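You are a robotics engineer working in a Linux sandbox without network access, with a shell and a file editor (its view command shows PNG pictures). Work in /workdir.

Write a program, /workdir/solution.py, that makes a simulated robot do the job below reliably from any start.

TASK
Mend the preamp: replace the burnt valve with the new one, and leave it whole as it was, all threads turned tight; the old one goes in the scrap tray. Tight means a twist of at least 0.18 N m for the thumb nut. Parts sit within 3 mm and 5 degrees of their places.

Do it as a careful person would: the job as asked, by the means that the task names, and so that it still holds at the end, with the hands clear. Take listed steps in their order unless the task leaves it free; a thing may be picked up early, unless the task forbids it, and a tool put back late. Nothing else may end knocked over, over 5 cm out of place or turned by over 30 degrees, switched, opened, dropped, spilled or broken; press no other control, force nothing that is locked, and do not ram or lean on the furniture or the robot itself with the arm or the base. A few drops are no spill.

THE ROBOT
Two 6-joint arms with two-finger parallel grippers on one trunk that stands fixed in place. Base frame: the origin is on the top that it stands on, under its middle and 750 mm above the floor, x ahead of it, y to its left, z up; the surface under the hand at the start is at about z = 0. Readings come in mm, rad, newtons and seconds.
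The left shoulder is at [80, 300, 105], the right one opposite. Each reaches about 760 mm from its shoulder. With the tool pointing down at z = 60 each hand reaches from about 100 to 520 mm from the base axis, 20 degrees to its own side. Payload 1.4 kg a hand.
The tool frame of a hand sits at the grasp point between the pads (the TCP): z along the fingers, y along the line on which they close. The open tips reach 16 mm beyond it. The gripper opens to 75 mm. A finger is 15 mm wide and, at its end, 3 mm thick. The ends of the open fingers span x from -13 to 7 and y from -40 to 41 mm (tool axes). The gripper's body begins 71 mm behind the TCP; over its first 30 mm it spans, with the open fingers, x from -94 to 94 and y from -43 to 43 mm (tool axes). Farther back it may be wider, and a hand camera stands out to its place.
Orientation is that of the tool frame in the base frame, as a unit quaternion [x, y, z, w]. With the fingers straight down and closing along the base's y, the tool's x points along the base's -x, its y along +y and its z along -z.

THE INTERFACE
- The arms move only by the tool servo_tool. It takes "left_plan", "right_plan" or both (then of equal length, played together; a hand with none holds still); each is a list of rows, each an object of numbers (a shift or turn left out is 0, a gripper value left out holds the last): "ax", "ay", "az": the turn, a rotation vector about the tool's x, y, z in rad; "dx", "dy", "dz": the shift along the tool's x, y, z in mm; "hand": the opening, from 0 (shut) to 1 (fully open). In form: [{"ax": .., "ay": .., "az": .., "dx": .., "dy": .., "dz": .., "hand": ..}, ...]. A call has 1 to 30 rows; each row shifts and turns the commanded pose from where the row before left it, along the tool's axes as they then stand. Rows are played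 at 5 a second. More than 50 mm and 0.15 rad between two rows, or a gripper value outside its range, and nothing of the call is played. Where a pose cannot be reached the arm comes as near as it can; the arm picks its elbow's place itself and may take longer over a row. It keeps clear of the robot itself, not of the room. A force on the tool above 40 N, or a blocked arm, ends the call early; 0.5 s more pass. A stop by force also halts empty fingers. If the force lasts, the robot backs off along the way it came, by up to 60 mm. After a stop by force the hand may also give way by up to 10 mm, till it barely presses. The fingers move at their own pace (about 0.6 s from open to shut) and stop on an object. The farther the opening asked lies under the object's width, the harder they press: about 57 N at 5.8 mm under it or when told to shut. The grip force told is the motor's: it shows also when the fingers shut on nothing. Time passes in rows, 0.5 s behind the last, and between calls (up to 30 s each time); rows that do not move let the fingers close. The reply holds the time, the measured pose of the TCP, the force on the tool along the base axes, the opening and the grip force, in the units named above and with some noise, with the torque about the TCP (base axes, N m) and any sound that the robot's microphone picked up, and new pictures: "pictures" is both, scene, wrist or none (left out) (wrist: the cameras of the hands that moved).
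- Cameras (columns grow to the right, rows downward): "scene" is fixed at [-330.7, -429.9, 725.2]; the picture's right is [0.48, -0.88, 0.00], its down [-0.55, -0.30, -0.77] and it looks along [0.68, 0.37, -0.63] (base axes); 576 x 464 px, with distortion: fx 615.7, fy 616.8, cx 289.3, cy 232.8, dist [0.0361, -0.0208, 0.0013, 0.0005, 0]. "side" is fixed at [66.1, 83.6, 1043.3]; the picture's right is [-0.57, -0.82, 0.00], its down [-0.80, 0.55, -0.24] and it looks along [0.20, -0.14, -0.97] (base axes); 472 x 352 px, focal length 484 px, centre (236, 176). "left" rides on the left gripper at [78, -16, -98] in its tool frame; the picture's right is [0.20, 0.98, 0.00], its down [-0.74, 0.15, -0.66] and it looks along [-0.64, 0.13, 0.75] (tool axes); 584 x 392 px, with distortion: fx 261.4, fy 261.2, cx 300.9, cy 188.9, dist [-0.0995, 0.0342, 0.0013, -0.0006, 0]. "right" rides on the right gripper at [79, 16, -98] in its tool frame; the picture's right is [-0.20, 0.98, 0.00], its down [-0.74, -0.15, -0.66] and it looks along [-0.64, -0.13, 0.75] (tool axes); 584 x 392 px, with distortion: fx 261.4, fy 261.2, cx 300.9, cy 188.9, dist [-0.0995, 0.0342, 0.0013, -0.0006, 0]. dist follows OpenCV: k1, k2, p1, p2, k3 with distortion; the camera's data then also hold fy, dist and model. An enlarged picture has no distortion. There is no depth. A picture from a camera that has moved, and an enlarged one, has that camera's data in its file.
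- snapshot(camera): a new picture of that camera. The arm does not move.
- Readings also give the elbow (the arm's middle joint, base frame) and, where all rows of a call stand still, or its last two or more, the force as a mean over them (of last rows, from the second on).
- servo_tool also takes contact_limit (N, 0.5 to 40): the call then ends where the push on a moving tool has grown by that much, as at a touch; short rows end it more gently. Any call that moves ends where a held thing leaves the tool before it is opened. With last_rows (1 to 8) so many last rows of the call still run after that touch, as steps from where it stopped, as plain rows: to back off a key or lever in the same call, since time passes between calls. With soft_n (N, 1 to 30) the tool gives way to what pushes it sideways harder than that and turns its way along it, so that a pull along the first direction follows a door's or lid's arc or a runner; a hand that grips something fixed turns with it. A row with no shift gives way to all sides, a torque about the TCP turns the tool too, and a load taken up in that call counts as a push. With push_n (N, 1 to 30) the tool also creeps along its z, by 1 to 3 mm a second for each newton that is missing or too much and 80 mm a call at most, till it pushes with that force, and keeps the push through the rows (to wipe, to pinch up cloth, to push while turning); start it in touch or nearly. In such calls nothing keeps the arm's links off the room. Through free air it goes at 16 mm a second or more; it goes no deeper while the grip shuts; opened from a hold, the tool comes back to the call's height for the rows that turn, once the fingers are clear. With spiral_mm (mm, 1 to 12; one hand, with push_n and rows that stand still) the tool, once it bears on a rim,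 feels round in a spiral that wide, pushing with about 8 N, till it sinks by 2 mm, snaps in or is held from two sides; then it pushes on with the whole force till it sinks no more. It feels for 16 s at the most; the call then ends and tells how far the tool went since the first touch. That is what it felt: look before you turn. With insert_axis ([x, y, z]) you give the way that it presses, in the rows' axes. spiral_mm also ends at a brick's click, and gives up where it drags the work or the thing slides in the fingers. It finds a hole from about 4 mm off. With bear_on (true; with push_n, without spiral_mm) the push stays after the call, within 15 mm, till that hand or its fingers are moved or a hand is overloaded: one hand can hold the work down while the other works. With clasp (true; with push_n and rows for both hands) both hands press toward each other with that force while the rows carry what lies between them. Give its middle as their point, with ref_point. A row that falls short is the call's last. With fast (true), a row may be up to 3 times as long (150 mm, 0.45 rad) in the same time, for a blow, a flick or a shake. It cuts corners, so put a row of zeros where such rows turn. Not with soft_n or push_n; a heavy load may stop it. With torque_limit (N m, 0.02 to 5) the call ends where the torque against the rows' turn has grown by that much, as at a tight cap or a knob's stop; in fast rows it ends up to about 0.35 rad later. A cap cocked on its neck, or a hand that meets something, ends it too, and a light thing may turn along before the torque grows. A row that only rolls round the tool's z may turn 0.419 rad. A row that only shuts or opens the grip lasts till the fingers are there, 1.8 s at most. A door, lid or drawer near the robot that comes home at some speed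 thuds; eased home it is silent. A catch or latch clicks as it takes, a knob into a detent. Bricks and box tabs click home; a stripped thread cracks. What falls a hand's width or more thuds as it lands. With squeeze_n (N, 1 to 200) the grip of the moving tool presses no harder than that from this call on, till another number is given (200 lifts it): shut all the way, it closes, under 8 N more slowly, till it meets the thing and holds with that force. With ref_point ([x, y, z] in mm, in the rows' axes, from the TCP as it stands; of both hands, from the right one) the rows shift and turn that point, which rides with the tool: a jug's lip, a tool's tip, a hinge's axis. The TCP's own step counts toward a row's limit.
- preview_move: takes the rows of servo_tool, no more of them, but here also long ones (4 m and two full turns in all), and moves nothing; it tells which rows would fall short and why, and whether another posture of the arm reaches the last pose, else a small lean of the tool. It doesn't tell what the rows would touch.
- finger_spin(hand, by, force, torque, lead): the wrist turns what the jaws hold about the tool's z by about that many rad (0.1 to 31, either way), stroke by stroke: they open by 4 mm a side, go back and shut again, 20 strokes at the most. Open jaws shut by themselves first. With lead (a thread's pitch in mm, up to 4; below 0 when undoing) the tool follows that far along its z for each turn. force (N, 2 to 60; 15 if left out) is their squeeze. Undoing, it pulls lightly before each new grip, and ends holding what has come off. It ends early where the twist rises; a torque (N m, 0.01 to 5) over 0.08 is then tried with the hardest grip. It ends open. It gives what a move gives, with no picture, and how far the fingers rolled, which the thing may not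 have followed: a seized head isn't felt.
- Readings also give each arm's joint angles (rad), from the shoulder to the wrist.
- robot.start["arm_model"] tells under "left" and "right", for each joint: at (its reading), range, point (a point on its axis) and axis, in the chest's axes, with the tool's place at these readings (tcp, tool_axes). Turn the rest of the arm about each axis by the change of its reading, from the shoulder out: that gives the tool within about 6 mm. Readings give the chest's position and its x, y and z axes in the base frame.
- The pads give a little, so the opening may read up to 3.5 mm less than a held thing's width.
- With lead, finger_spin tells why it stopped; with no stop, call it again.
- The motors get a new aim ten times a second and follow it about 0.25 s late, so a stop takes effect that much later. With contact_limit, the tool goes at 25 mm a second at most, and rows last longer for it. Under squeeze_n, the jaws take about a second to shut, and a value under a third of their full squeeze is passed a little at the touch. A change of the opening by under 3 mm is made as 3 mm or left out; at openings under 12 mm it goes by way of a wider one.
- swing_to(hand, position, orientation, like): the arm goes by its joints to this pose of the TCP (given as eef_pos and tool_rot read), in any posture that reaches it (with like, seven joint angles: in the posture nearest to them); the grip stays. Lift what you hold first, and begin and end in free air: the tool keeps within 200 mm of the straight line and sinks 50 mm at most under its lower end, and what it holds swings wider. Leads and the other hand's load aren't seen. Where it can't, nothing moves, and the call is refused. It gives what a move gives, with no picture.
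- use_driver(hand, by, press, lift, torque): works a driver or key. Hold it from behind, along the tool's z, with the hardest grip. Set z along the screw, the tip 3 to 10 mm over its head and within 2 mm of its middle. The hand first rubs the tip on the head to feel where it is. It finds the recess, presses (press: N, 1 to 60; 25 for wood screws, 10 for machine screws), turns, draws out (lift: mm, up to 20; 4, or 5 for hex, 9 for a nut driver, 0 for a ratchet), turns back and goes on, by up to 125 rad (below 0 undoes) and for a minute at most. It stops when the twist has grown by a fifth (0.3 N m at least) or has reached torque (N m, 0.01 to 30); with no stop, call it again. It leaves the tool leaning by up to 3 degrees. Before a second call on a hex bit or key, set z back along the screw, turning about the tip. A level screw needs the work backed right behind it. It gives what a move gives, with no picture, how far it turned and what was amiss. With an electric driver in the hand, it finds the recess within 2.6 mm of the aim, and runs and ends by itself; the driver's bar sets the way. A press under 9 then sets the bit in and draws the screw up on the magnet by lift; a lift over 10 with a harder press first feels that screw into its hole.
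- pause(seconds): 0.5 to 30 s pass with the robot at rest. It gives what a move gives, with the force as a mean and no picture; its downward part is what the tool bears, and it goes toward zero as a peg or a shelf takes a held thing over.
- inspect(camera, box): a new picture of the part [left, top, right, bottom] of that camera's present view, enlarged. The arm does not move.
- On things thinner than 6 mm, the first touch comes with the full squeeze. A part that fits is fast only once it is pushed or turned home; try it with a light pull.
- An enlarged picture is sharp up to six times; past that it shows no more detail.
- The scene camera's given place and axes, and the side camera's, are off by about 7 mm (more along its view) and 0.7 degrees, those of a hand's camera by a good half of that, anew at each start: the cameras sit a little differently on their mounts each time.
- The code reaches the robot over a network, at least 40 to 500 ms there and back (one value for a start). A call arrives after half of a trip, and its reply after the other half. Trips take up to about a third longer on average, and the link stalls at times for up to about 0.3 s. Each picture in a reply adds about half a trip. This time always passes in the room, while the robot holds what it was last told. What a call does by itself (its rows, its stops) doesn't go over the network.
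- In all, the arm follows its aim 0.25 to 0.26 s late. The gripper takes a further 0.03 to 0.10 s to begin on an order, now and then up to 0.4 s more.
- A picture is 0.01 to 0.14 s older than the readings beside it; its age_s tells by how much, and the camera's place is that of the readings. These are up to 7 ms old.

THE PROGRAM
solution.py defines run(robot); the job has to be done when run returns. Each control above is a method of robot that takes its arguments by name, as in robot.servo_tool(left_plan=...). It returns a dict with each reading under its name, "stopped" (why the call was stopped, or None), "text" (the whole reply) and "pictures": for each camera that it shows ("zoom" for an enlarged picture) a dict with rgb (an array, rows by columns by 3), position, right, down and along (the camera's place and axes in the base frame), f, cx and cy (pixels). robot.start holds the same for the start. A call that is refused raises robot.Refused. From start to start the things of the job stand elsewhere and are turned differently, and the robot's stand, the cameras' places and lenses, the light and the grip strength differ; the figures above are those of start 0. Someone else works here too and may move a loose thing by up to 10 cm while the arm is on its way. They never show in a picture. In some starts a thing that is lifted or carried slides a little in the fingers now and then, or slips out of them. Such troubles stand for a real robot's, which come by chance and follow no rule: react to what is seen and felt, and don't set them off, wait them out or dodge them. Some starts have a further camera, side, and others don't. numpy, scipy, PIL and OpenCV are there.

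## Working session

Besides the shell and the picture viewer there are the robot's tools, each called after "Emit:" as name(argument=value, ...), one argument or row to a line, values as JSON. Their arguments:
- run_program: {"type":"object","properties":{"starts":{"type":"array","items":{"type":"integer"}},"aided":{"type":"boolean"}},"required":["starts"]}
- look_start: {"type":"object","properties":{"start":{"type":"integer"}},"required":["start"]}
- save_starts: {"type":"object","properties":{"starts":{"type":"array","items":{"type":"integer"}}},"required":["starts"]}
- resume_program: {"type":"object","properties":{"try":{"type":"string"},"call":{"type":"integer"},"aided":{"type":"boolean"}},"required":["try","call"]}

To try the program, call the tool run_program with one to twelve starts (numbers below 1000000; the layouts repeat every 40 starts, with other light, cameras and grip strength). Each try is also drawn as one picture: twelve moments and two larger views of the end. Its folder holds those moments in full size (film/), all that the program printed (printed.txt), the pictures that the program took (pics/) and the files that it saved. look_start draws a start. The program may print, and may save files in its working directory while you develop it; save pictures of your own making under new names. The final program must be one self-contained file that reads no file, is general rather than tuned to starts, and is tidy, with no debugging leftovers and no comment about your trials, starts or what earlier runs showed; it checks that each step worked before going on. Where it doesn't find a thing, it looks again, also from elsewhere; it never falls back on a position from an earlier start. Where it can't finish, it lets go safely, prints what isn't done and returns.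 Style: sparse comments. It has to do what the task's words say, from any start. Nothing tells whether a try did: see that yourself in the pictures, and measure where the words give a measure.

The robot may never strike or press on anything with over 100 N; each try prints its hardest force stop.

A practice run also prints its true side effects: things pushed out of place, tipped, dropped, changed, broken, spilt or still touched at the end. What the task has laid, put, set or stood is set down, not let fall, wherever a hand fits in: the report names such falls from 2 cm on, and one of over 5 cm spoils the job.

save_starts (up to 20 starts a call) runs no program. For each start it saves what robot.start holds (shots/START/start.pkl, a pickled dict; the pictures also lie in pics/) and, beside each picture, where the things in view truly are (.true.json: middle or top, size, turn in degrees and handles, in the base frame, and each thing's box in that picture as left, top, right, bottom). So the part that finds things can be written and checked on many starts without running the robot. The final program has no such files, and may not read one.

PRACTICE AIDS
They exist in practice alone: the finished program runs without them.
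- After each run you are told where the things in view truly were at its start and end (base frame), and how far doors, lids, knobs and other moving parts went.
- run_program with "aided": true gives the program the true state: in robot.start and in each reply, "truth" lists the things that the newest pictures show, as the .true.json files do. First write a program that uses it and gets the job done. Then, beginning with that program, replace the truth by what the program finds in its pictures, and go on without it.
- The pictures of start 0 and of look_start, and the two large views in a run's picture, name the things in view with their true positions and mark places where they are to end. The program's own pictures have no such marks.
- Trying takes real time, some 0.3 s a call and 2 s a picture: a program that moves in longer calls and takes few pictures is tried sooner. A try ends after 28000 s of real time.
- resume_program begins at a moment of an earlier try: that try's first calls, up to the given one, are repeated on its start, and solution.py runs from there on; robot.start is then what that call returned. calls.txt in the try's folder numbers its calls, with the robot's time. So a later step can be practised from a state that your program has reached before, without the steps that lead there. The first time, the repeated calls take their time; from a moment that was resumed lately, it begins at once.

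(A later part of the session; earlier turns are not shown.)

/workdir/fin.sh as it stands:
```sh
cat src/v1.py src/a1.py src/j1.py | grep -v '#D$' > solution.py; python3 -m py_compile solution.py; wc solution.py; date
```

View /workdir/v/a.png

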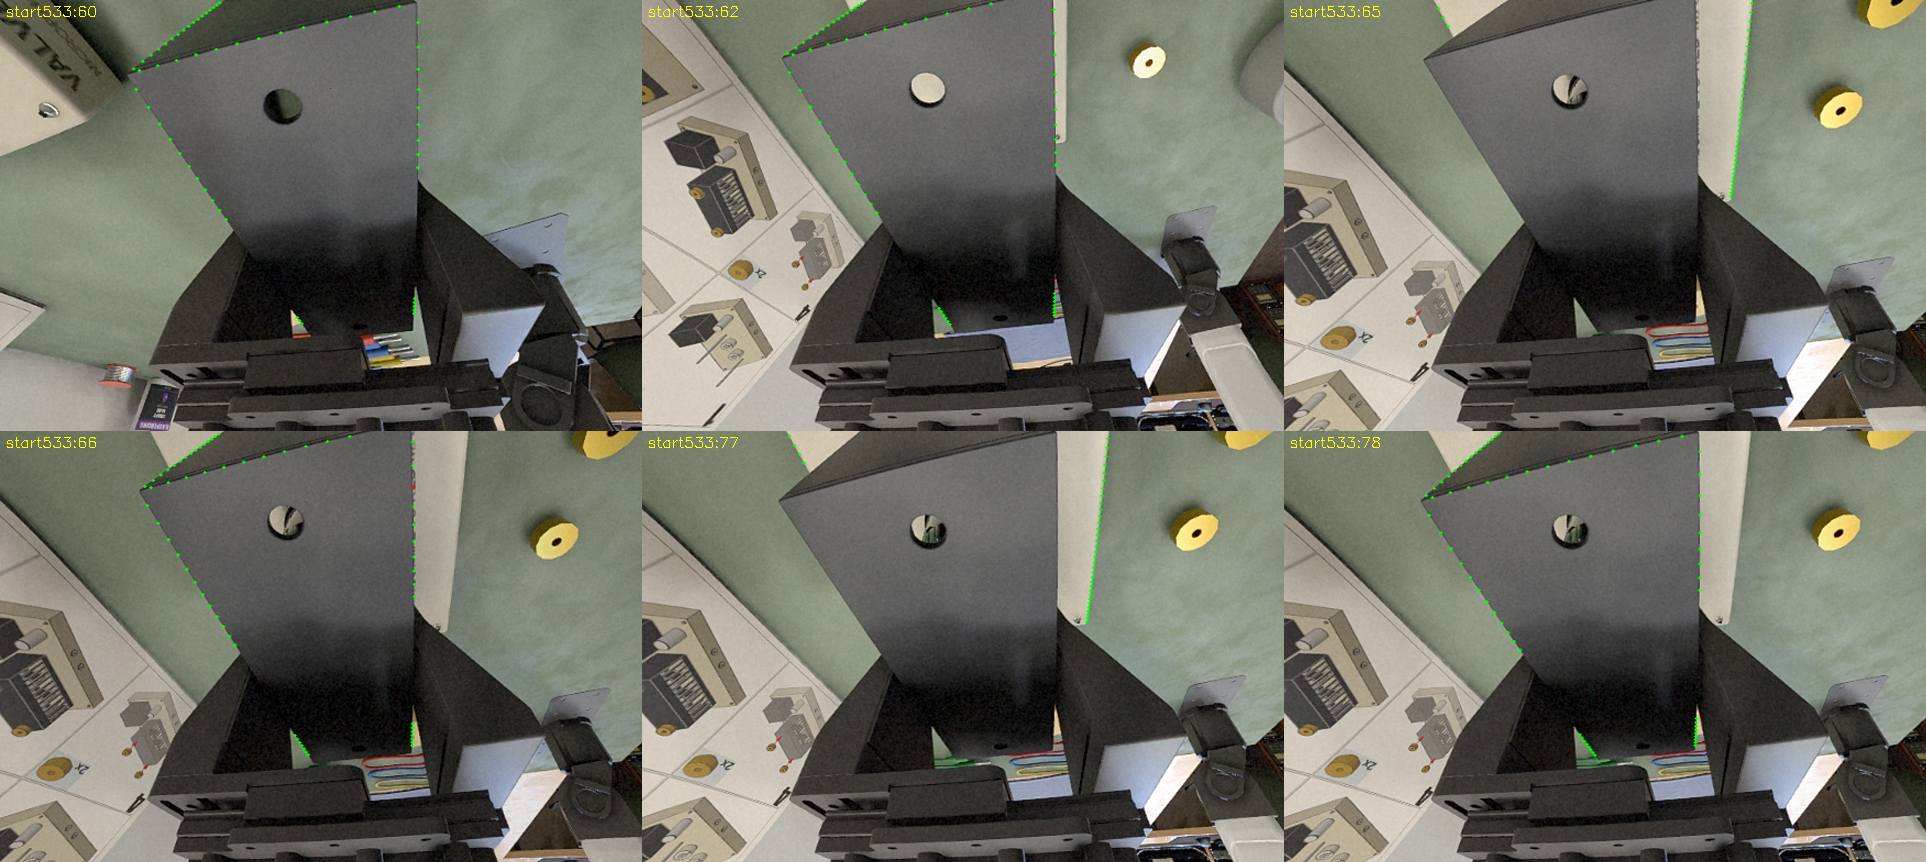

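```bash
cd /workdir && sh fin.sh && wc solution.py && awk 'length>120' solution.py | head && python3 -m pyflakes solution.py 2>/dev/null; sed -n 1,420p solution.py
```

```text
 1754 10635 84453 solution.py
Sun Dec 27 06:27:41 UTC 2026
 1754 10635 84453 solution.py
"""Mend the preamp: nuts off, cage off, burnt valve to the tray, new valve in, cage on, nuts tight.

Things are located by fitting their outlines to the hand cameras' pictures. Poses are 4 x 4 matrices in mm.
"""
from contextlib import suppress

import cv2
import numpy as np
from scipy.ndimage import gaussian_filter1d
from scipy.optimize import least_squares
from scipy.spatial.transform import Rotation

rad = np.radians
X, Y, Z = np.eye(3)


# ---------------------------------------------------------------- poses

def pose(p=(0, 0, 0), turn=(0, 0, 0)):
    T = np.eye(4)
    T[:3, :3] = cv2.Rodrigues(np.array(turn, float))[0]
    T[:3, 3] = p
    return T


def inv(T):
    out = np.eye(4)
    out[:3, :3] = T[:3, :3].T
    out[:3, 3] = -T[:3, :3].T @ T[:3, 3]
    return out


def apply(T, P):
    return np.asarray(P, float) @ T[:3, :3].T + T[:3, 3]


def turn_of(T):
    return Rotation.from_matrix(T[:3, :3]).as_rotvec()


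def yaw_of(T):
    return np.arctan2(T[1, 0], T[0, 0])


def wrap(a, period=2 * np.pi):
    return (a + period / 2) % period - period / 2


def unit(v):
    return v / np.maximum(np.linalg.norm(v, axis=-1, keepdims=True), 1e-9)


def norm(v):
    return float(np.linalg.norm(v))


def frame(axes, p):
    T = np.eye(4)
    T[:3, :3] = Rotation.from_matrix(np.column_stack(axes)).as_matrix()
    T[:3, 3] = p
    return T


# ---------------------------------------------------------------- pictures

class Picture:
    def __init__(self, data):
        self.rgb = data['rgb'].astype(np.float32)
        self.size = np.array(self.rgb.shape[1::-1])
        self.f = np.array([data['f'], data.get('fy', data['f'])])
        self.c = np.array([data['cx'], data['cy']]) - 0.5
        self.dist = np.array(data.get('dist', np.zeros(5)), float)
        self.hidden = np.zeros(self.rgb.shape[:2], np.uint8)

    def project(self, P):
        z = np.maximum(P[..., 2], 1.0)
        x, y = np.clip(P[..., 0] / z, -3, 3), np.clip(P[..., 1] / z, -3, 3)
        k1, k2, p1, p2 = self.dist[:4]
        r = x * x + y * y
        k = 1 + k1 * r + k2 * r * r
        u = x * k + 2 * p1 * x * y + p2 * (r + 2 * x * x)
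        v = y * k + p1 * (r + 2 * y * y) + 2 * p2 * x * y
        return np.stack([u, v], -1) * self.f + self.c

    def rays(self, uv):
        K = np.array([[self.f[0], 0, self.c[0]], [0, self.f[1], self.c[1]], [0, 0, 1]])
        xy = cv2.undistortPoints(np.array(uv, float).reshape(-1, 1, 2), K, self.dist).reshape(-1, 2)
        return np.column_stack([xy, np.ones(len(xy))])

    def shows(self, uv, border=2):
        inside = ((uv >= border) & (uv <= self.size - 1 - border)).all(-1)
        ij = np.clip(np.rint(uv), 0, self.size - 1).astype(int)
        return inside & (self.hidden[ij[..., 1], ij[..., 0]] == 0)

    def sample(self, uv, image=None):
        image = self.rgb if image is None else image
        flat = uv.reshape(-1, 2).astype(np.float32)
        padded = np.pad(flat, ((0, -len(flat) % 256 or 256), (0, 0))).reshape(-1, 256, 2)
        out = cv2.remap(image, padded, None, cv2.INTER_LINEAR, borderMode=cv2.BORDER_REPLICATE)
        return out.reshape(-1, *image.shape[2:])[:len(flat)].reshape(*uv.shape[:-1], *image.shape[2:])

    def hide(self, P, margin=3):
        hull = cv2.convexHull(np.rint(self.project(P)).astype(np.int32))
        cv2.fillConvexPoly(self.hidden, hull, 1)
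        cv2.polylines(self.hidden, [hull], True, 1, 2 * margin)


# ---------------------------------------------------------------- outlines
# An outline is an array with a row for each edge point: the point, the edge's direction,
# a point on its inner side, and the colour by which that side exceeds the other (zero: any).

ANY = (0, 0, 0)
DARK = (-0.4, -0.4, -0.2)
LIGHT = (0.7, 0.2, 0.1)
BRASS = (0.85, 0, -1.0)
WOOD = (0.9, 0.1, -0.6)
RED = (0.9, -0.9, 0)


def edge(P, D, inner, colour):
    return np.hstack(np.broadcast_arrays(P, D, np.array(inner, float), np.array(colour, float)))


def line(a, b, inner, colour, step=4.0, n=None):
    a, b = np.array(a, float), np.array(b, float)
    n = n or max(2, int(norm(b - a) / step))
    return edge(a + (b - a) * ((np.arange(n) + 0.5) / n)[:, None], unit(b - a), inner, colour)


class Box:
    def __init__(self, low, high, colour, r=0.0, creases=False, brim=False, foot=True):
        self.low, self.high = np.array(low, float), np.array(high, float)
        self.colour, self.r, self.creases, self.brim, self.foot = colour, r, creases, brim, foot

    def outline(self, eye):
        mid, half = (self.low + self.high) / 2, (self.high - self.low) / 2 - self.r
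        parts = []
        for k in range(3):
            i, j = (k + 1) % 3, (k + 2) % 3
            for si, sj in ((1, 1), (1, -1), (-1, 1), (-1, -1)):
                ni, nj, along = si * np.eye(3)[i], sj * np.eye(3)[j], np.eye(3)[k]
                if not self.foot and (ni + nj)[2] < 0:
                    continue
                core = mid + ni * half[i] + nj * half[j]
                a, b = (eye - core) @ ni, (eye - core) @ nj
                both = min(a, b) > max(self.r, 0.12 * max(a, b))
                if (a > self.r) != (b > self.r):
                    side, inner, colour = ni * abs(b) + nj * abs(a), mid, self.colour
                elif both and self.creases:
                    side, inner, colour = ni + nj, mid, ANY
                elif both and self.brim and (ni + nj)[2] > 0:
                    side, inner, colour = ni + nj - 0.65 * Z, mid + Z * (half[2] + self.r), LIGHT
                else:
                    continue
                core, reach = core + self.r * unit(side), along * (half[k] - 1)
                parts.append(line(core - reach, core + reach, inner, colour))
        return np.vstack(parts) if parts else np.zeros((0, 12))

    def span(self, P, V):
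        V = np.where(np.abs(V) < 1e-9, 1e-9, V)
        a, b = (self.low + 0.2 - P) / V, (self.high - 0.2 - P) / V
        return np.minimum(a, b).max(-1), np.maximum(a, b).min(-1)

    def gap(self, P):
        out = np.maximum(self.low - P, P - self.high)
        return np.linalg.norm(np.maximum(out, 0), axis=-1) + np.minimum(out.max(-1), 0)

    def points(self):
        sides = [np.linspace(a, b, int((b - a) / 30) + 2) for a, b in zip(self.low, self.high)]
        return np.stack(np.meshgrid(*sides), -1).reshape(-1, 3)


class Cylinder:
    def __init__(self, x, y, r, z0, z1, colour, top=True, foot=True, sides=True):
        self.at, self.r, self.z0, self.z1 = np.array([x, y, 0.0]), r, z0, z1
        self.colour, self.top, self.foot, self.sides = colour, top, foot, sides

    def outline(self, eye):
        to_eye = (eye - self.at)[:2]
        facing = np.arctan2(to_eye[1], to_eye[0])
        limb = np.arccos(min(1.0, self.r / max(norm(to_eye), 1e-6)))
        mid = self.at + Z * (self.z0 + self.z1) / 2
        a = np.linspace(-np.pi, np.pi, max(12, int(self.r * 3)), endpoint=False)
        out = np.column_stack([np.cos(a), np.sin(a), 0 * a])
        ring, tangent = self.at + self.r * out, np.cross(Z, out)
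        near = np.abs(wrap(a - facing)) < limb
        parts = [np.zeros((0, 12))]
        for z, wanted, seen in ((self.z1, self.top, eye[2] > self.z1), (self.z0, self.foot, eye[2] < self.z0)):
            if wanted:
                rim = near != seen
                parts.append(edge(ring[rim] + Z * z, tangent[rim], mid, self.colour))
                if seen:
                    parts.append(edge(ring[near] + Z * z, tangent[near], mid, ANY))
        if self.sides and limb > 0.5:
            for b in (facing - limb, facing + limb):
                p = self.at + self.r * np.array([np.cos(b), np.sin(b), 0])
                parts.append(line(p + Z * self.z0, p + Z * self.z1, mid, self.colour, 2.5))
        return np.vstack(parts)

    def span(self, P, V):
        p, v = (P - self.at)[..., :2], V[..., :2]
        a = np.maximum((v * v).sum(-1), 1e-12)
        b = (p * v).sum(-1) / a
        disc = b * b - ((p * p).sum(-1) - (self.r - 0.2) ** 2) / a
        root = np.sqrt(np.maximum(disc, 0))
        vz = np.where(np.abs(V[..., 2]) < 1e-9, 1e-9, V[..., 2])
        lo, hi = (self.z0 + 0.2 - P[..., 2]) / vz, (self.z1 - 0.2 - P[..., 2]) / vz
        return np.maximum(-b - root, np.minimum(lo, hi)), np.minimum(-b + root, np.maximum(lo, hi))

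    def gap(self, P):
        out = np.stack([np.linalg.norm((P - self.at)[..., :2], axis=-1) - self.r,
                        np.maximum(self.z0 - P[..., 2], P[..., 2] - self.z1)], -1)
        return np.linalg.norm(np.maximum(out, 0), axis=-1) + np.minimum(out.max(-1), 0)

    def points(self):
        return np.array([self.at + (self.r * np.cos(a), self.r * np.sin(a), z)
                         for a in np.arange(12) * np.pi / 6 for z in (self.z0, self.z1)])


class Dome:
    """The upper half of a ball round the point at height z."""

    def __init__(self, z, r, colour):
        self.at, self.r, self.colour = Z * z, r, colour

    def outline(self, eye):
        sight, near = unit(eye - self.at), self.r / norm(eye - self.at)
        across = unit(np.cross(sight, Z + 1e-6 * X))
        a = np.linspace(-np.pi, np.pi, int(self.r * 3), endpoint=False)[:, None]
        out = np.cos(a) * across + np.sin(a) * np.cross(sight, across)
        P = self.at + self.r * (near * sight + np.sqrt(max(0, 1 - near ** 2)) * out)
        return edge(P, np.cross(sight, out), self.at, self.colour)[P[:, 2] > self.at[2]]

    def span(self, P, V):
        return Cylinder(0, 0, 0.8 * self.r, self.at[2], self.at[2] + 0.6 * self.r, ANY).span(P, V)


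class Placed:
    def __init__(self, solid, T):
        self.solid, self.T, self.back = solid, T, inv(T)

    def outline(self, eye):
        rows = self.solid.outline(apply(self.back, eye))
        return np.hstack([apply(self.T, rows[:, :3]), rows[:, 3:6] @ self.back[:3, :3],
                          apply(self.T, rows[:, 6:9]), rows[:, 9:]])

    def span(self, P, V):
        return self.solid.span(apply(self.back, P), V @ self.T[:3, :3])

    def gap(self, P):
        return self.solid.gap(apply(self.back, P))


def clearance(P, solids):
    return np.min([solid.gap(P).min(-1) for solid in solids], axis=0)


def blocked(P, eye, solids):
    V = eye - P
    out = np.zeros(P.shape[:-1], bool)
    for solid in solids:
        enter, leave = solid.span(P, V)
        out |= (enter < leave) & (leave > 0.004) & (enter < 1)
    return out


def shape(solids, screens=()):
    """The outline of these solids as a function of the eye's place, without edges that are all but hidden."""
    def outline(eye):
        parts, eyes = [], eye + 3 * np.array([X, -X, Y, -Y])
        for solid in solids:
            rows = solid.outline(eye)
            others = [s for s in list(solids) + list(screens) if s is not solid]
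            parts.append(rows[~blocked(*np.broadcast_arrays(rows[:, None, :3], eyes), others).any(1)])
        return np.vstack(parts)
    return outline


def drawn(pic, rows, T):
    """The pixels of an outline's points and its outward normals there."""
    P = apply(T, rows[:, :3])
    uv = pic.project(P)
    along = unit(pic.project(P + 0.5 * rows[:, 3:6] @ T[:3, :3].T) - uv)
    normal = along[:, ::-1] * (1, -1)
    inward = pic.project(P + 0.5 * unit(apply(T, rows[:, 6:9]) - P)) - uv
    return uv, normal * -np.sign((inward * normal).sum(1) + 1e-12)[:, None]


def in_picture(pic, rows, T):
    uv, normal = drawn(pic, rows, T)
    keep = (apply(T, rows[:, :3])[:, 2] > 15) & pic.shows(uv)
    return rows[keep], uv[keep], normal[keep]


def response(slope, colour):
    signed = -(slope * colour).sum(-1)
    return np.where((colour != 0).any(-1), signed, np.linalg.norm(slope, axis=-1) * 0.58)


def seek_edges(pic, rows, uv, normal, reach):
    """For each edge point, how far along its normal the picture has that edge, and how clearly."""
    s = np.arange(-reach - 3, reach + 3.01, 0.5)
    across = normal[:, ::-1] * (1, -1)
    grid = uv[:, None] + normal[:, None] * s[:, None]
    profile = sum(pic.sample(grid + k * across[:, None]) for k in (-1.2, 0, 1.2)) / 3
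    slope = 2 * gaussian_filter1d(profile, 1.6, axis=1, order=1)
    strength = response(slope, rows[:, None, 9:])
    peak = (strength >= np.roll(strength, 1, 1)) & (strength > np.roll(strength, -1, 1)) & (np.abs(s) <= reach)
    merit = np.where(peak, np.sqrt(np.maximum(strength, 0)) * np.exp(-0.6 * (s / reach) ** 2), 0)
    k, i = np.clip(merit.argmax(1), 1, len(s) - 2), np.arange(len(uv))
    a, b, c = strength[i, k - 1], strength[i, k], strength[i, k + 1]
    offset = s[k] + 0.25 * np.clip((a - c) / np.minimum(a - 2 * b + c, -1e-6), -1, 1)
    return offset, np.where(merit[i, k] > 0, np.clip((b - 1.5) / 6, 0, 1), 0)


class Fit:
    """A pose, with the number of outline points that lie on edges and their share of those in view."""

    def __init__(self, T, share, count, nearby=None):
        self.T, self.share, self.count, self.nearby = T, share, count, nearby


def fit(pic, outline, T0, mm, deg, pivot=np.eye(4), reaches=(8, 6, 4, 3, 2, 2), start=None):
    """Pose of a thing in the camera's frame. It is expected within mm and deg (in the pivot's frame) of T0."""
    stiff = 1 / np.r_[np.broadcast_to(mm, 3), np.broadcast_to(rad(deg), 3)] ** 2
    base, back = T0 @ pivot, inv(pivot)
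    place = lambda x: base @ pose(x[:3], x[3:]) @ back
    moved = inv(base) @ (T0 if start is None else start) @ pivot
    x = np.r_[moved[:3, 3], turn_of(moved)]
    steps = np.diag([0.05] * 3 + [5e-4] * 3)
    for reach in reaches:
        T = place(x)
        rows, uv, normal = in_picture(pic, outline(inv(T)[:3, 3]), T)
        if len(rows) < 8:
            return Fit(T, 0.0, 0)
        miss, weight = seek_edges(pic, rows, uv, normal, reach)
        J = np.column_stack([((pic.project(apply(place(x + d), rows[:, :3])) - uv) * normal).sum(1) / d.sum()
                             for d in steps])
        dx = np.zeros(6)
        for width in np.geomspace(reach, max(0.4, reach / 5), 6):
            w = weight / (1 + ((miss - J @ dx) / width) ** 2) ** 2
            dx = np.linalg.solve(J.T @ (J * w[:, None]) + np.diag(stiff), J.T @ (w * miss) - stiff * x)
        x = x + dx
    slack = np.maximum(1.0, 0.35 * pic.f[0] / apply(T, rows[:, :3])[:, 2])
    good = (weight > 0.15) & (np.abs(miss - J @ dx) < slack)
    per_pixel = np.linalg.cholesky(np.linalg.inv(J.T @ J / len(J) + 9 * np.diag(stiff)))
    return Fit(place(x), good.mean(), int(good.sum()), lambda pixels: place(x + per_pixel @ pixels))


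def shifted(pic, outline, T, reach, best=3):
    """Turns of the view, up to reach pixels, that lay the outline on the picture's edges."""
    rows, uv, normal = in_picture(pic, outline(inv(T)[:3, 3]), T)
    if len(rows) < 8:
        return [T]
    pick = slice(None, None, len(rows) // 250 + 1)
    rows, uv, normal = rows[pick], uv[pick], normal[pick]
    soft = cv2.GaussianBlur(np.sqrt(pic.rgb), (0, 0), 1.6)
    s = np.arange(-reach, reach + 1, 2.0)
    grid = np.stack(np.meshgrid(s, s), -1)[:, :, None] + uv
    slope = pic.sample(grid + 1.5 * normal, soft) - pic.sample(grid - 1.5 * normal, soft)
    score = (np.clip(response(slope, rows[:, 9:]), -0.5, 1.2) * pic.shows(grid)).mean(-1).astype(np.float32)
    peaks = np.argwhere(score == cv2.dilate(score, np.ones((5, 5))))
    peaks = sorted(peaks, key=lambda ij: -score[tuple(ij)])[:best]
    centre = uv.mean(0)
    out = []
    for i, j in peaks:
        a, b = unit(pic.rays([centre, centre + (s[j], s[i])]))
        out.append(pose(turn=np.cross(a, b)) @ T)
    return out


def match(pic, outline, T0, mm, deg, reach=12, pivot=np.eye(4)):
    """The best fit from several starts; while it is poor, from yet more starts round it."""
    refine = lambda T: fit(pic, outline, T0, mm, deg, pivot, start=T)
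    best = max(map(refine, [T0] + shifted(pic, outline, T0, reach, 2 + reach // 20)), key=lambda f: f.count)
    for pixels in np.random.default_rng(0).normal(0, 4, (40, 6)):
        if best.count and best.share < 0.85:
            best = max(best, refine(best.nearby(pixels)), key=lambda f: f.count)
    return best


def square(n, pitch):
    side = (np.arange(n) - (n - 1) / 2) * pitch
    return np.stack(np.meshgrid(side, side, 0), -1).reshape(-1, 3)


def search(pic, camera, outline, poses, tiles, step=6.0):
    """These poses shifted over a level square, that many tiles of 15 steps wide; the likeliest first."""
    soft = cv2.GaussianBlur(np.sqrt(pic.rgb), (0, 0), 2.7)
    view, shifts, found = inv(camera), square(15, step), []
    for T in (pose(tile) @ T for tile in square(tiles, 15 * step) for T in poses):
        rows = outline(apply(inv(T), camera[:3, 3]))
        rows = rows[::len(rows) // 70 + 1]
        normal = drawn(pic, rows, view @ T)[1] * 4.2
        uv = pic.project(apply(view, apply(T, rows[:, :3]) + shifts[:, None]))
        slope = pic.sample(uv + normal, soft) - pic.sample(uv - normal, soft)
        clear = np.clip(response(slope, rows[:, 9:]) * np.where(rows[:, 9:].any(1), 1, 0.4), -1, 2)
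        shown = pic.shows(uv)
        score = (clear * shown).sum(1) / (0.7 * shown.sum(1) + 0.3 * len(rows) + 1e-6)
        found += [(score[k], pose(shifts[k]) @ T) for k in np.argsort(-score)[:8]]
    return [T for _, T in sorted(found, key=lambda f: -f[0])]


def distinct(poses, count, differ):
    out = []
    for T in poses:
        if all(differ(T, U) for U in out):
            out.append(T)
        if len(out) == count:
            break
    return out


# ---------------------------------------------------------------- the arms

# A finger's outline in the tool frame, with the jaws shut; the left hand is the mirror image.
FINGERS = np.array([
    [[5.6, -23.7, -69.9], [7.0, -22.2, -49.8], [7.3, -6.7, -13.2], [7.2, -2.1, 13.0],
     [6.5, 0.1, 14.7], [-5.9, 0.5, 13.1], [-45.0, -1.5, -30.4]],
    [[6.3, 25.7, -62.1], [6.6, 25.5, -54.9], [6.6, 7.9, -12.9], [6.4, 3.2, 13.6],
```

```bash
cd /workdir && sed -n 420,900p solution.py
```

```text
    [[6.3, 25.7, -62.1], [6.6, 25.5, -54.9], [6.6, 7.9, -12.9], [6.4, 3.2, 13.6],
     [6.0, 0.6, 16.5], [-8.6, 0.0, 10.3], [-45.0, 2.2, -30.3]]])
FINGER_EDGES = ((1, 2), (2, 3), (3, 5), (5, 6), (2, 6), (1, 6), (4, 7), (6, 8), (5, 7))
RAILS = np.array([[[6.6, -11.5, -64.6], [6.6, -5.5, -64.6]], [[-0.7, 6.0, -71.2], [-0.5, 24.0, -71.3]]])
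MOUNTS = {'right': pose([78.6, 16.3, -98.3], rad([-29.51, -36.24, 96.81])),
          'left': pose([78.6, -16.3, -98.7], rad([-34.34, -27.98, 74.72]))}
OPEN = 75.0
TIP = 15.0
STICTION = rad([0.4, 0.8, 0.8, 0.5, 0.5, 0.6])
LAG = rad([0.28, 0.6, 0.62, 0.4, 0.38, 0.45])
STIFFNESS = np.array([80.0, 80, 80, 10, 10, 10])
SHAKE = (1.5, -1.35, 1.2, -1.05, 0.95, -0.85, 0.75, -0.65, 0.55, -0.45, 0.3, 0)


class Trouble(Exception):
    """A step has gone wrong and may be tried again."""


class Stuck(Exception):
    """The job cannot be finished."""


def hand_pose(p, yaw, lean=0.0):
    """Fingers down at p, the camera looking along yaw; the fingers lean toward that bearing."""
    return pose(p, Z * yaw) @ pose(turn=-Y * lean) @ pose(turn=Y * np.pi)


def hand_yaw(T):
    return yaw_of(T @ pose(turn=Y * np.pi))


def blend(A, B, share):
    out = A @ pose(turn=turn_of(inv(A) @ B) * share)
    out[:3, 3] = A[:3, 3] + (B[:3, 3] - A[:3, 3]) * share
    return out


class Arm:
    def __init__(self, robot, side, readings):
        self.robot, self.side, self.readings = robot, side, readings
        model, chest = robot.start['arm_model'][side], np.array(robot.start['chest position'])
        self.used = [i for i, axis in enumerate(model['axis']) if norm(axis) > 0.5]
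        self.zero = np.array(model['at'])[self.used]
        self.low, self.high = (np.array(model['range'])[self.used] + rad([1.2, -1.2])).T
        # Past these angles the arm would meet the camera mast or fold on to its own shoulder.
        self.low[0], self.high[0], self.high[2] = rad([-84, 84, 143])
        self.pivots = np.array(model['point'])[self.used] + chest
        self.axes = unit(np.array(model['axis'])[self.used])
        self.home = frame(model['tool_axes'], np.array(model['tcp']) + chest)
        self.mirror = np.array([1, 1 if side == 'right' else -1, 1])
        self.mount, self.lens = MOUNTS[side], Picture(robot.start['pictures'][side])
        self.offset = np.zeros(6)
        self.aim, self.holds, self.hemmed, self.sightings = self.q, 0.0, False, []

    def read(self, name):
        return np.array(self.readings[f'{self.side}_{name}'])

    q = property(lambda self: self.read('joint angles')[self.used])
    width = property(lambda self: float(self.read('width')))
    tool = T = property(lambda self: self.forward(self.q + self.offset))
    camera = property(lambda self: self.tool @ self.mount)

    def chain(self, q):
        T, points, axes = np.eye(4), [], []
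        for point, axis, angle in zip(self.pivots, self.axes, q - self.zero):
            points.append(apply(T, point))
            axes.append(T[:3, :3] @ axis)
            T = T @ pose(point, axis * angle) @ pose(-point)
        return T @ self.home, np.array(points), np.array(axes)

    def forward(self, q):
        return self.chain(q)[0]

    def solve(self, T, near=None, point=(0, 0, 0)):
        """Motor angles for the true pose T. At a joint's end the point keeps its place and the tool leans."""
        q = np.clip(self.aim if near is None else near, self.low, self.high)
        for _ in range(40):
            now, points, axes = self.chain(q + self.offset)
            p = apply(now, point)
            miss = np.r_[apply(T, point) - p, 25 * turn_of(T @ inv(now))]
            J = np.vstack([np.cross(axes, p - points).T, 25 * axes.T])
            free = np.ones(6, bool)
            for _ in range(3):
                step = np.linalg.solve((J * free).T @ (J * free) + 2 * np.eye(6), (J * free).T @ miss)
                free &= ~(((q <= self.low) & (step < 0)) | ((q >= self.high) & (step > 0)))
            before, q = q, np.clip(q + step * min(1, 0.35 / (np.abs(step).max() + 1e-12)), self.low, self.high)
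            if np.abs(q - before).max() < 2e-5:
                break
        return q

    def shortfall(self, T):
        """How far the arm stays from T, in degrees plus mm; a wrist too near the other shoulder adds to that."""
        tool, joints, _ = self.chain(self.solve(T, self.zero) + self.offset)
        room = min(norm((joint - self.pivots[1] * (1, -1, 1))[:2]) for joint in joints[3:])
        return np.degrees(norm(turn_of(inv(T) @ tool))) + norm((T - tool)[:3, 3]) + max(0, 135 - room)

    def call(self, name, **options):
        try:
            reply = getattr(self.robot, name)(**options)
        except self.robot.Refused as why:
            self.aim = self.q
            raise Trouble(f'the robot refuses a call ({why})') from why
        self.readings.update({k: v for k, v in reply.items() if k.startswith(('left_', 'right_'))})
        return reply

    def play(self, aims, opening=None, **options):
        """Lead the motors' aim through these joint angles, after setting the jaws; returns the last reply."""
        rows = [] if opening is None else [{'hand': float(np.clip(opening / OPEN, 0, 1))}]
        T, pace = self.forward(self.aim), 3 if options.get('fast') else 1
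        for q in aims:
            goal = self.forward(q)
            whole = inv(T) @ goal
            n = int(max(norm(whole[:3, 3]) / 48, norm(turn_of(whole)) / 0.146) / pace) + 1
            for after in [blend(T, goal, k / n) for k in range(1, n)] + [goal]:
                step, T = inv(T) @ after, after
                rows.append(dict(zip(('dx', 'dy', 'dz', 'ax', 'ay', 'az'),
                                     np.r_[step[:3, 3], turn_of(step)].tolist())))
            self.aim = q
        if opening:
            self.holds = 0.0
        for k in range(0, len(rows), 30):
            reply = self.call('servo_tool', **{f'{self.side}_plan': rows[k:k + 30]}, **options)
            self.hemmed = 'out of reach' in reply['text']
            reply['cut'] = bool(reply['stopped']) or self.hemmed
            if reply['cut']:
                self.aim = self.q
                break
        if self.holds and reply['stopped']:
            self.call('pause', seconds=1)
        if self.width < self.holds - 8:
            self.holds = 0.0
            raise Trouble('a thing slipped out of the fingers')
        if reply['cut'] and 'torque_limit' not in options:
            raise Trouble(f'the {self.side} arm is stopped on its way')
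        return reply

    def route(self, poses, step=30.0, turn=0.13, point=(0, 0, 0), since=None):
        """Joint angles along straight lines through these true poses."""
        q, T, out = self.q, self.tool if since is None else since, []
        for goal in poses:
            whole = inv(T) @ goal
            n = int(max(norm(whole[:3, 3]) / step, norm(turn_of(whole)) / turn)) + 1
            for k in range(1, n + 1):
                q = self.solve(blend(T, goal, k / n), q, point)
                out.append(q)
            T = goal
        return out

    def led(self, path):
        """The aims that make the motors follow this path despite their friction."""
        out, before, lead = [], self.q, np.clip((self.aim - self.q) / LAG, -1, 1)
        for q in path:
            lead = np.clip(lead + (q - before) / rad(0.1), -1, 1)
            out.append(np.clip(q + lead * LAG, self.low - rad(0.9), self.high + rad(0.9)))
            before = q
        return out

    def move(self, *poses, step=30.0, turn=0.13, point=(0, 0, 0), free=True, **options):
        """Follow the poses. In free air, what the joints miss is put down to their sag."""
        path = self.route(poses, step, turn, point)
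        reply = self.play(self.led(path), **options)
        if free and not reply['cut']:
            if norm((self.forward(path[-1] + self.offset) - self.tool)[:3, 3]) > 18:
                raise Trouble(f'the {self.side} hand is held up by something')
            self.aim = self.aim + 0.35 * np.clip(self.q - path[-1], -STICTION, STICTION)
        return reply

    def press(self, T, force):
        """Hold the pose, bear straight down with about this force and ease off again."""
        q = self.solve(T, self.q)
        tool, points, axes = self.chain(q + self.offset)
        push = -np.cross(axes, tool[:3, 3] - points)[:, 2] * force / 1000 / STIFFNESS
        shares = (0, 0.2, 0.4, 0.55, 0.7, 0.8, 0.9, 1, 1, 1, 1, 0.8, 0.6, 0.4, 0.2, 0.1)
        return self.play([np.clip(q + push * share, self.low, self.high) for share in shares])

    def settle(self, T, within=0.8, tries=4, point=(0, 0, 0)):
        """Shake the joints down on to T, making up for sag but not for an obstacle; returns the distance left."""
        goal, before, sag = self.solve(T, point=point), np.inf, 0
        for _ in range(tries):
            self.play([np.clip(goal + STICTION * a * (1, 1, -1, 1, 1, 1), self.low - rad(0.9),
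                               self.high + rad(0.9)) for a in SHAKE])
            miss = norm(apply(self.tool, point) - apply(self.forward(goal + self.offset), point))
            if miss < within:
                break
            if miss > max(3, 0.75 * before):
                self.aim = self.aim - sag
                break
            before, sag = miss, (0.9 if miss > 2 else 0.5) * (self.q - goal)
            self.aim = self.aim + sag
        return miss

    def grip(self, opening, squeeze=200):
        return self.play([], opening, squeeze_n=squeeze)

    def bearing(self, p):
        return np.arctan2(*(np.array(p) - self.pivots[0])[1::-1])

    def box(self, P, zoom):
        """The part of the picture, smaller by zoom, around a point in the camera's frame."""
        half = self.lens.size / zoom / 2
        centre = np.clip(self.lens.project(np.array(P)), half, self.lens.size - half)
        return np.r_[centre - half, centre + half]

    def fingers(self):
        return (FINGERS + np.array([-1, 1])[:, None, None] * Y * self.width / 2) * self.mirror

    def points(self, opening):
        """Points all over the hand, in the tool frame."""
        parts = [Box((-94, -43, -101), (94, 43, -71), ANY).points(), Box((-50, -62, -75), (10, 62, -66), ANY).points()]
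        for finger, side in zip(FINGERS, (-1, 1)):
            corners = np.vstack([finger, [[7, 0, -66], [-45, 0, -66]]]) + side * Y * opening / 2
            parts += [np.linspace(corners[i], corners[j], 7) for i, j in FINGER_EDGES]
        return np.vstack(parts) * self.mirror

    def picture(self, box=None):
        if box is None:
            reply = self.robot.snapshot(camera=self.side)
        else:
            reply = self.robot.inspect(camera=self.side, box=[int(v) for v in box])
        return Picture(next(iter(reply['pictures'].values())))

    def masked(self, pic, things=()):
        """Mark where the hand and these things hide the view."""
        parts = [np.array([[7, -62, -64], [7, 40, -64], [0, 62, -70], [25, 62, -100], [25, -62, -100]]) * self.mirror]
        for finger in self.fingers():
            y = finger[4, 1]
            root = [[7, y, -13], [7, y, -70], [-45, y, -70], [6, finger[0, 1], -72]]
            parts += [np.vstack([finger[2:], root[:1]]), np.vstack([finger[[0, 1, 2, 6]], root])]
        pic.hidden[:] = 0
        for points in parts + [apply(inv(self.tool) @ thing.T, thing.points) for thing in things]:
            pic.hide(apply(inv(self.mount), points))
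        return pic

    def find_camera(self):
        """Measure how the camera sits on its mount from the outline of the open fingers, if that shows."""
        parts = [line(a, b, a - 20 * Z, DARK, 1.2) for a, b in RAILS * self.mirror]
        for finger in self.fingers():
            parts += [line(a, b, finger.mean(0), DARK, 2.2) for a, b in zip(finger, finger[1:])]
        rows = np.vstack(parts)
        pic, stated = self.picture(), inv(MOUNTS[self.side])
        starts = []
        for depth in (-7, 0, 7):
            for T in shifted(pic, lambda eye: rows, pose(Z * depth) @ stated, 20, 2):
                starts.append(pose(apply(T, (0, 0, -25)) - apply(stated, (0, 0, -25))) @ stated)
        best = max((fit(pic, lambda eye: rows, stated, 12, 0.8, pose(MOUNTS[self.side][:3, 3]),
                        (10, 8, 6, 4, 3, 2, 2), T) for T in starts), key=lambda f: f.count)
        if best.share > 0.7:
            self.mount = inv(best.T)
        return best.share > 0.7

    def calibrate(self, name, seen):
        """Find the joints' offsets that make all views of the things on the table agree."""
        if any(name == known and np.abs(q - self.q).max() < 0.08 for known, q, _ in self.sightings[-1:]):
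            return
        self.sightings = self.sightings[-13:] + [(name, self.q, self.mount @ seen)]

        def misses(degrees):
            out, before = [degrees / (1, 1, 1, 4, 4, 4)], {}
            for known, q, S in self.sightings:
                tool = self.forward(q + rad(degrees))
                yaw = yaw_of(tool @ S)
                p = tool[:3, 3] - apply(pose(turn=Z * yaw), inv(S)[:3, 3])
                out.append(np.r_[(tool @ S)[:2, 2] / rad(0.8), p[2] / 2])
                if known in before:
                    was, turned = before[known]
                    out.append(np.r_[(p - was)[:2] / 2.5, wrap(yaw - turned, np.pi / 2) / rad(0.6)])
                before[known] = p, yaw
            return np.concatenate(out)

        rough = least_squares(misses, np.degrees(self.offset), loss='soft_l1', max_nfev=8).x
        self.offset = rad(least_squares(misses, rough, loss='cauchy', f_scale=2, max_nfev=6).x)

    def level(self, seen):
        """Correct the joints' offsets by a thing that stands upright on the table; returns where it stands."""
        loose = np.array([1.0, 1.0, 1.0, 2.0, 1.5, 1.0])
        for _ in range(3):
            T, points, axes = self.chain(self.q + self.offset)
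            thing = T @ self.mount @ seen
            miss = np.r_[np.cross(thing[:3, 2], Z)[:2], -thing[2, 3]]
            J = np.vstack([axes[:, :2].T, np.cross(axes, thing[:3, 3] - points)[:, 2]]) * loose
            self.offset = self.offset + loose * (np.linalg.pinv(J) @ miss)
        return self.camera @ seen


# ---------------------------------------------------------------- the things

def bulk(x, y, r, z0, z1):
    """A cylinder that is in the way but shows no dependable edges."""
    return Cylinder(x, y, r, z0, z1, ANY, False, False, False)


STUDS = np.array([[21.0, 0, 114], [-101.0, 0, 114]])
SOCKETS = np.array([[-14.0, 0, 51.5], [-66.0, 0, 51.5]])
CAGE_AT = np.array([-40.0, 0, 36])
STUD_TIP = 14.0
THREAD = 6.2
PITCH = 1.0
SPIGOT = 13.5
NUT_GRIP = 19.0
TIGHT = 0.32
PREAMP = [Box((-130, -75, 3), (130, 75, 36), LIGHT, 2.7, brim=True),
          Box((62.4, -4.7, 30), (120, 59.9, 87.8), DARK, 6, foot=False),
          Cylinder(91, -42.2, 12, 36, 76.5, ANY, foot=False, sides=False)]
PREAMP += [bulk(x, y, 3, 36, z + STUD_TIP) for x, y, z in STUDS] + [bulk(x, y, 17, 36, 51) for x, y, _ in SOCKETS]
STUD = [Cylinder(0, 0, 3, 2, 12.2, LIGHT, top=False, foot=False), Dome(12.2, 3, LIGHT)]
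CAGE = [Box((-74.9, -27.8, 0), (74.9, 27.8, 78), DARK, creases=True)]
NUT = [Cylinder(0, 0, 13.0, 5.1, 15.1, BRASS), bulk(0, 0, 7, 0, 5)]
NUT_CLOSE = [Cylinder(0, 0, 12.9, 5.1, 15.1, ANY), Cylinder(0, 0, 7.5, 0, 5.1, ANY, top=False),
             Cylinder(0, 0, 3.05, 0, 15.1, DARK, sides=False)]
VALVE = [Cylinder(0, 0, 15.7, 0.7, 18.5, DARK, top=False), bulk(0, 0, 13.9, 18.5, 44.5),
         Cylinder(0, 0, 13.96, 44.6, 53, ANY, top=False, sides=False), bulk(0, 0, 9, -SPIGOT, 58)]
VALVE_CLOSE = [Cylinder(0, 0, 15.7, 0.7, 21.3, DARK), Cylinder(0, 0, 13.9, 21.3, 44.6, ANY, top=False, foot=False),
               Cylinder(0, 0, 13.96, 44.6, 45, ANY, top=False, sides=False), Dome(44, 14, ANY)]
HOLDER = [Box((-35, -35, 0), (35, 35, 20), WOOD, 1.7)]
TRAY = [Box((-60, -75, 0), (60, 75, 30), RED, 2.5)]
ROBOT = [bulk(0, 0, 50, 0, 600), bulk(60, 300, 68, 0, 200), bulk(60, -300, 68, 0, 200)]
TABLE = [Box((-900, -900, -40), (900, 900, 0), ANY)]
LEVELS = (0, 36, 114)
STEEPEST = rad(41)


def up(T, by):
    return pose(Z * by) @ T


def upright(T):
    return pose(T[:3, 3], Z * yaw_of(T))


class Thing:
    """A thing that is loose (on is None), sits on another one or is held by an arm."""

    def __init__(self, name, solids, on=None, at=None, turns=()):
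        self.name, self.solids, self.on, self.at, self.turns = name, solids, on, at, turns
        self.points = np.vstack([solid.points() for solid in solids])
        self.lost, self.let_go_at = False, None

    T = property(lambda self: self.at if self.on is None else self.on.T @ self.at)
    placed = property(lambda self: self.at is not None and (not isinstance(self.on, Thing) or self.on.placed))
    heights = property(lambda self: apply(self.T, self.points)[:, 2])

    def put(self, on, T):
        if isinstance(self.on, Arm):
            self.let_go_at = T
        self.on, self.at = on, T if on is None else inv(on.T) @ T

    def grounded(self, T):
        return up(T, -apply(T, self.points)[:, 2].min())


class Part(Thing):
    """A thing that the hands carry. It is parked near its berth, as nearly as may be at its resting tilt."""
    width, opening, squeeze, berth, resting, waist = 55, OPEN, 40, (170, 40), 0, 0 * Z

    def setting(self):
        """The pose of the hand that sets the held part down on the origin."""
        askew = np.arctan2(-self.at[0, 2], -self.at[2, 2])
        lean = np.clip(askew - np.copysign(rad(self.resting), askew), -STEEPEST, STEEPEST)
        T = hand_pose((0, 0, 0), 0, lean) @ self.at
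        T[:3, 3] = 0
        return self.grounded((upright(T) if lean == askew else T) @ pose(-self.waist)) @ inv(self.at)

    def over(self, hand, gap):
        return up(hand, self.heights.max() + TIP + gap - hand[2, 3])


class Round(Part):
    """A small round part that can come to lie at any of its tilts. The fingers hold it by its waist."""

    stands = property(lambda self: self.T[2, 2] > 0.9)

    def rests(self, step):
        """The ways it lies on a level top, with its waist over the origin."""
        return [self.grounded(pose(turn=Z * rad(yaw)) @ pose(turn=Y * rad(tilt)) @ pose(-self.waist))
                for tilt in self.tilts for yaw in range(0, 360, step if tilt % 180 else 360)]

    def pivot(self, T):
        """The level frame at its waist, in its own frame, when it lies like T."""
        return inv(T) @ pose(apply(T, self.waist))

    def holds(self, arm, leans):
        """The grasps for it as it lies, with the hand leaning by these angles, on its middle or a little short."""
        waist, axis = apply(self.T, self.waist), self.T[:3, 2]
        if abs(axis[2]) > 0.9:
            yaws = arm.bearing(waist) + rad(sorted(range(-135, 136, 15), key=lambda a: abs(a + 45)))
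        else:
            yaws = np.arctan2(axis[1], axis[0]) + np.array([0, np.pi])
        hands = [hand_pose(waist, yaw, rad(lean)) @ pose((x, 0, -7)) for x in (0, 5) for yaw in yaws for lean in leans]
        return [inv(self.T) @ up(T, max(0, self.heights.min() - apply(T, arm.points(0))[:, 2].min())) for T in hands]

    def coloured(self, pic, T):
        """Whether enough of its brass or brown band is red rather than blue."""
        r, z = self.band
        P = np.vstack([Cylinder(0, 0, r, z - k, z + k, ANY).points() for k in (1, 2.5)])
        red, _, blue = pic.sample(pic.project(apply(T, P))).T + 5
        return np.percentile((red - blue) / (red + blue), 70) > self.warmth


class Nut(Round):
    width, opening, squeeze, berth, resting, waist = 25.4, 44, 200, (130, -110), 0, 10 * Z
    tilts, details, zoom, spacing, least, plenty = (0, 37, 90, 180), NUT_CLOSE, 3, 30, 0.62, 50
    band, warmth = (12.7, 10), 0.35


class Valve(Round):
    width, opening, squeeze, berth, resting, waist = 27.6, 46, 35, (260, 60), 94, 33 * Z
    tilts, details, zoom, spacing, least, plenty = (0, 94), VALVE_CLOSE, 2, 15, 0.52, 85
    band, warmth = (15.5, 10), 0.06


def stripe(pic, T):
    """The turn that brings a valve's -y to its white stripe, or None where no stripe shows."""
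    eye = inv(T)[:3, 3]
    a = np.arctan2(eye[1], eye[0]) + rad(np.arange(-82, 83))
    wall = np.array([np.column_stack([16.1 * np.cos(a), 16.1 * np.sin(a), 0 * a + z]) for z in (5, 8, 11, 14)])
    white = np.sqrt(pic.sample(pic.project(apply(T, wall))).min(-1)).min(0)
    band = np.convolve(white, np.ones(11) / 11, 'same')
    flank = np.convolve(white, np.ones(3) / 3, 'same')
    k = np.arange(12, len(a) - 12)
    score = band[k] - np.maximum(flank[k - 11], flank[k + 11])
    best = k[score.argmax()]
    near = slice(best - 10, best + 11)
    weight = np.clip(white[near] - band[best] + 0.6 * score.max(), 1e-6, 0.4 * abs(score.max()) + 1e-6)
    return pose(turn=Z * (weight @ a[near] / weight.sum() + np.pi / 2)) if score.max() > 2 else None


# ---------------------------------------------------------------- the job

class Job:
    def __init__(self, robot):
        readings = dict(robot.start)
        self.right, self.left = Arm(robot, 'right', readings), Arm(robot, 'left', readings)
        self.preamp = Thing('preamp', PREAMP, turns=range(-45, 46, 5))
        self.holder = Thing('valve holder', HOLDER, turns=range(-39, 45, 13))
        self.tray = Thing('scrap tray', TRAY, turns=range(-91, 90, 7))
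        self.cage = Part('cage', CAGE, self.preamp, pose(CAGE_AT), range(-84, 85, 7))
        self.nuts = [Nut('thumb nut', NUT, self.preamp, pose(p)) for p in STUDS]
        self.valves = [Valve('valve', VALVE, self.preamp, pose(p)) for p in SOCKETS]
        self.new = Valve('new valve', VALVE, self.holder, pose(Z * 20))
        self.things = [self.preamp, self.holder, self.tray, self.cage, self.new] + self.nuts + self.valves
        self.burnt, self.snapped, self.busy = None, False, self.left
        self.troubles, self.failed, self.dice = 0, [], np.random.default_rng(0)

    def ranked(self, costs, spread):
        """Choices from the cheapest on; after a trouble they are shuffled a little, so as not to repeat it."""
        return np.argsort(costs + spread * self.troubles * self.dice.random(len(costs)))

    # ------------------------------------------------------------ seeing

    def others(self, *skip, frame=np.eye(4)):
        return [Placed(solid, inv(frame) @ t.T) for t in self.things if t.placed and t not in skip
                for solid in t.solids]

    def twins(self, thing):
        return [t for t in self.things if t is not thing and t.solids is thing.solids]

    def outline(self, thing, without=(), screened=True):
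        """The outline of a thing with what sits on it, less what other things hide."""
        riders = [t for t in self.load(thing) if t not in without]
        solids = thing.solids + [Placed(solid, t.at) for t in riders for solid in t.solids]
        screens = self.others(thing, self.tray, *riders, *self.load(self.busy), frame=thing.T)
        return shape(solids, screens if screened else ())

    def accept(self, arm, thing, found, least=0.72):
        if found.share < least or found.count < 25 or (arm.camera @ found.T)[2, 2] < np.cos(rad(8)):
            return False
        if not isinstance(thing, Part) and found.count > 60:
            arm.calibrate(thing.name, found.T)
        thing.put(None, arm.level(found.T))
        return True

    def accept_round(self, arm, thing, found, T):
        """Take over the place and bearing of a fit that began at T."""
        seen, pivot = arm.camera @ found.T, thing.pivot(T)
        apart = min(norm(apply(seen - twin.T, thing.waist)) for twin in self.twins(thing))
        if found.share < thing.least or found.count < 25 or apart < 20:
            return False
        thing.put(None, upright(seen @ pivot) @ inv(pivot))
        return True

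    def scan(self, arm, pic, outline, near, turns, tiles):
```

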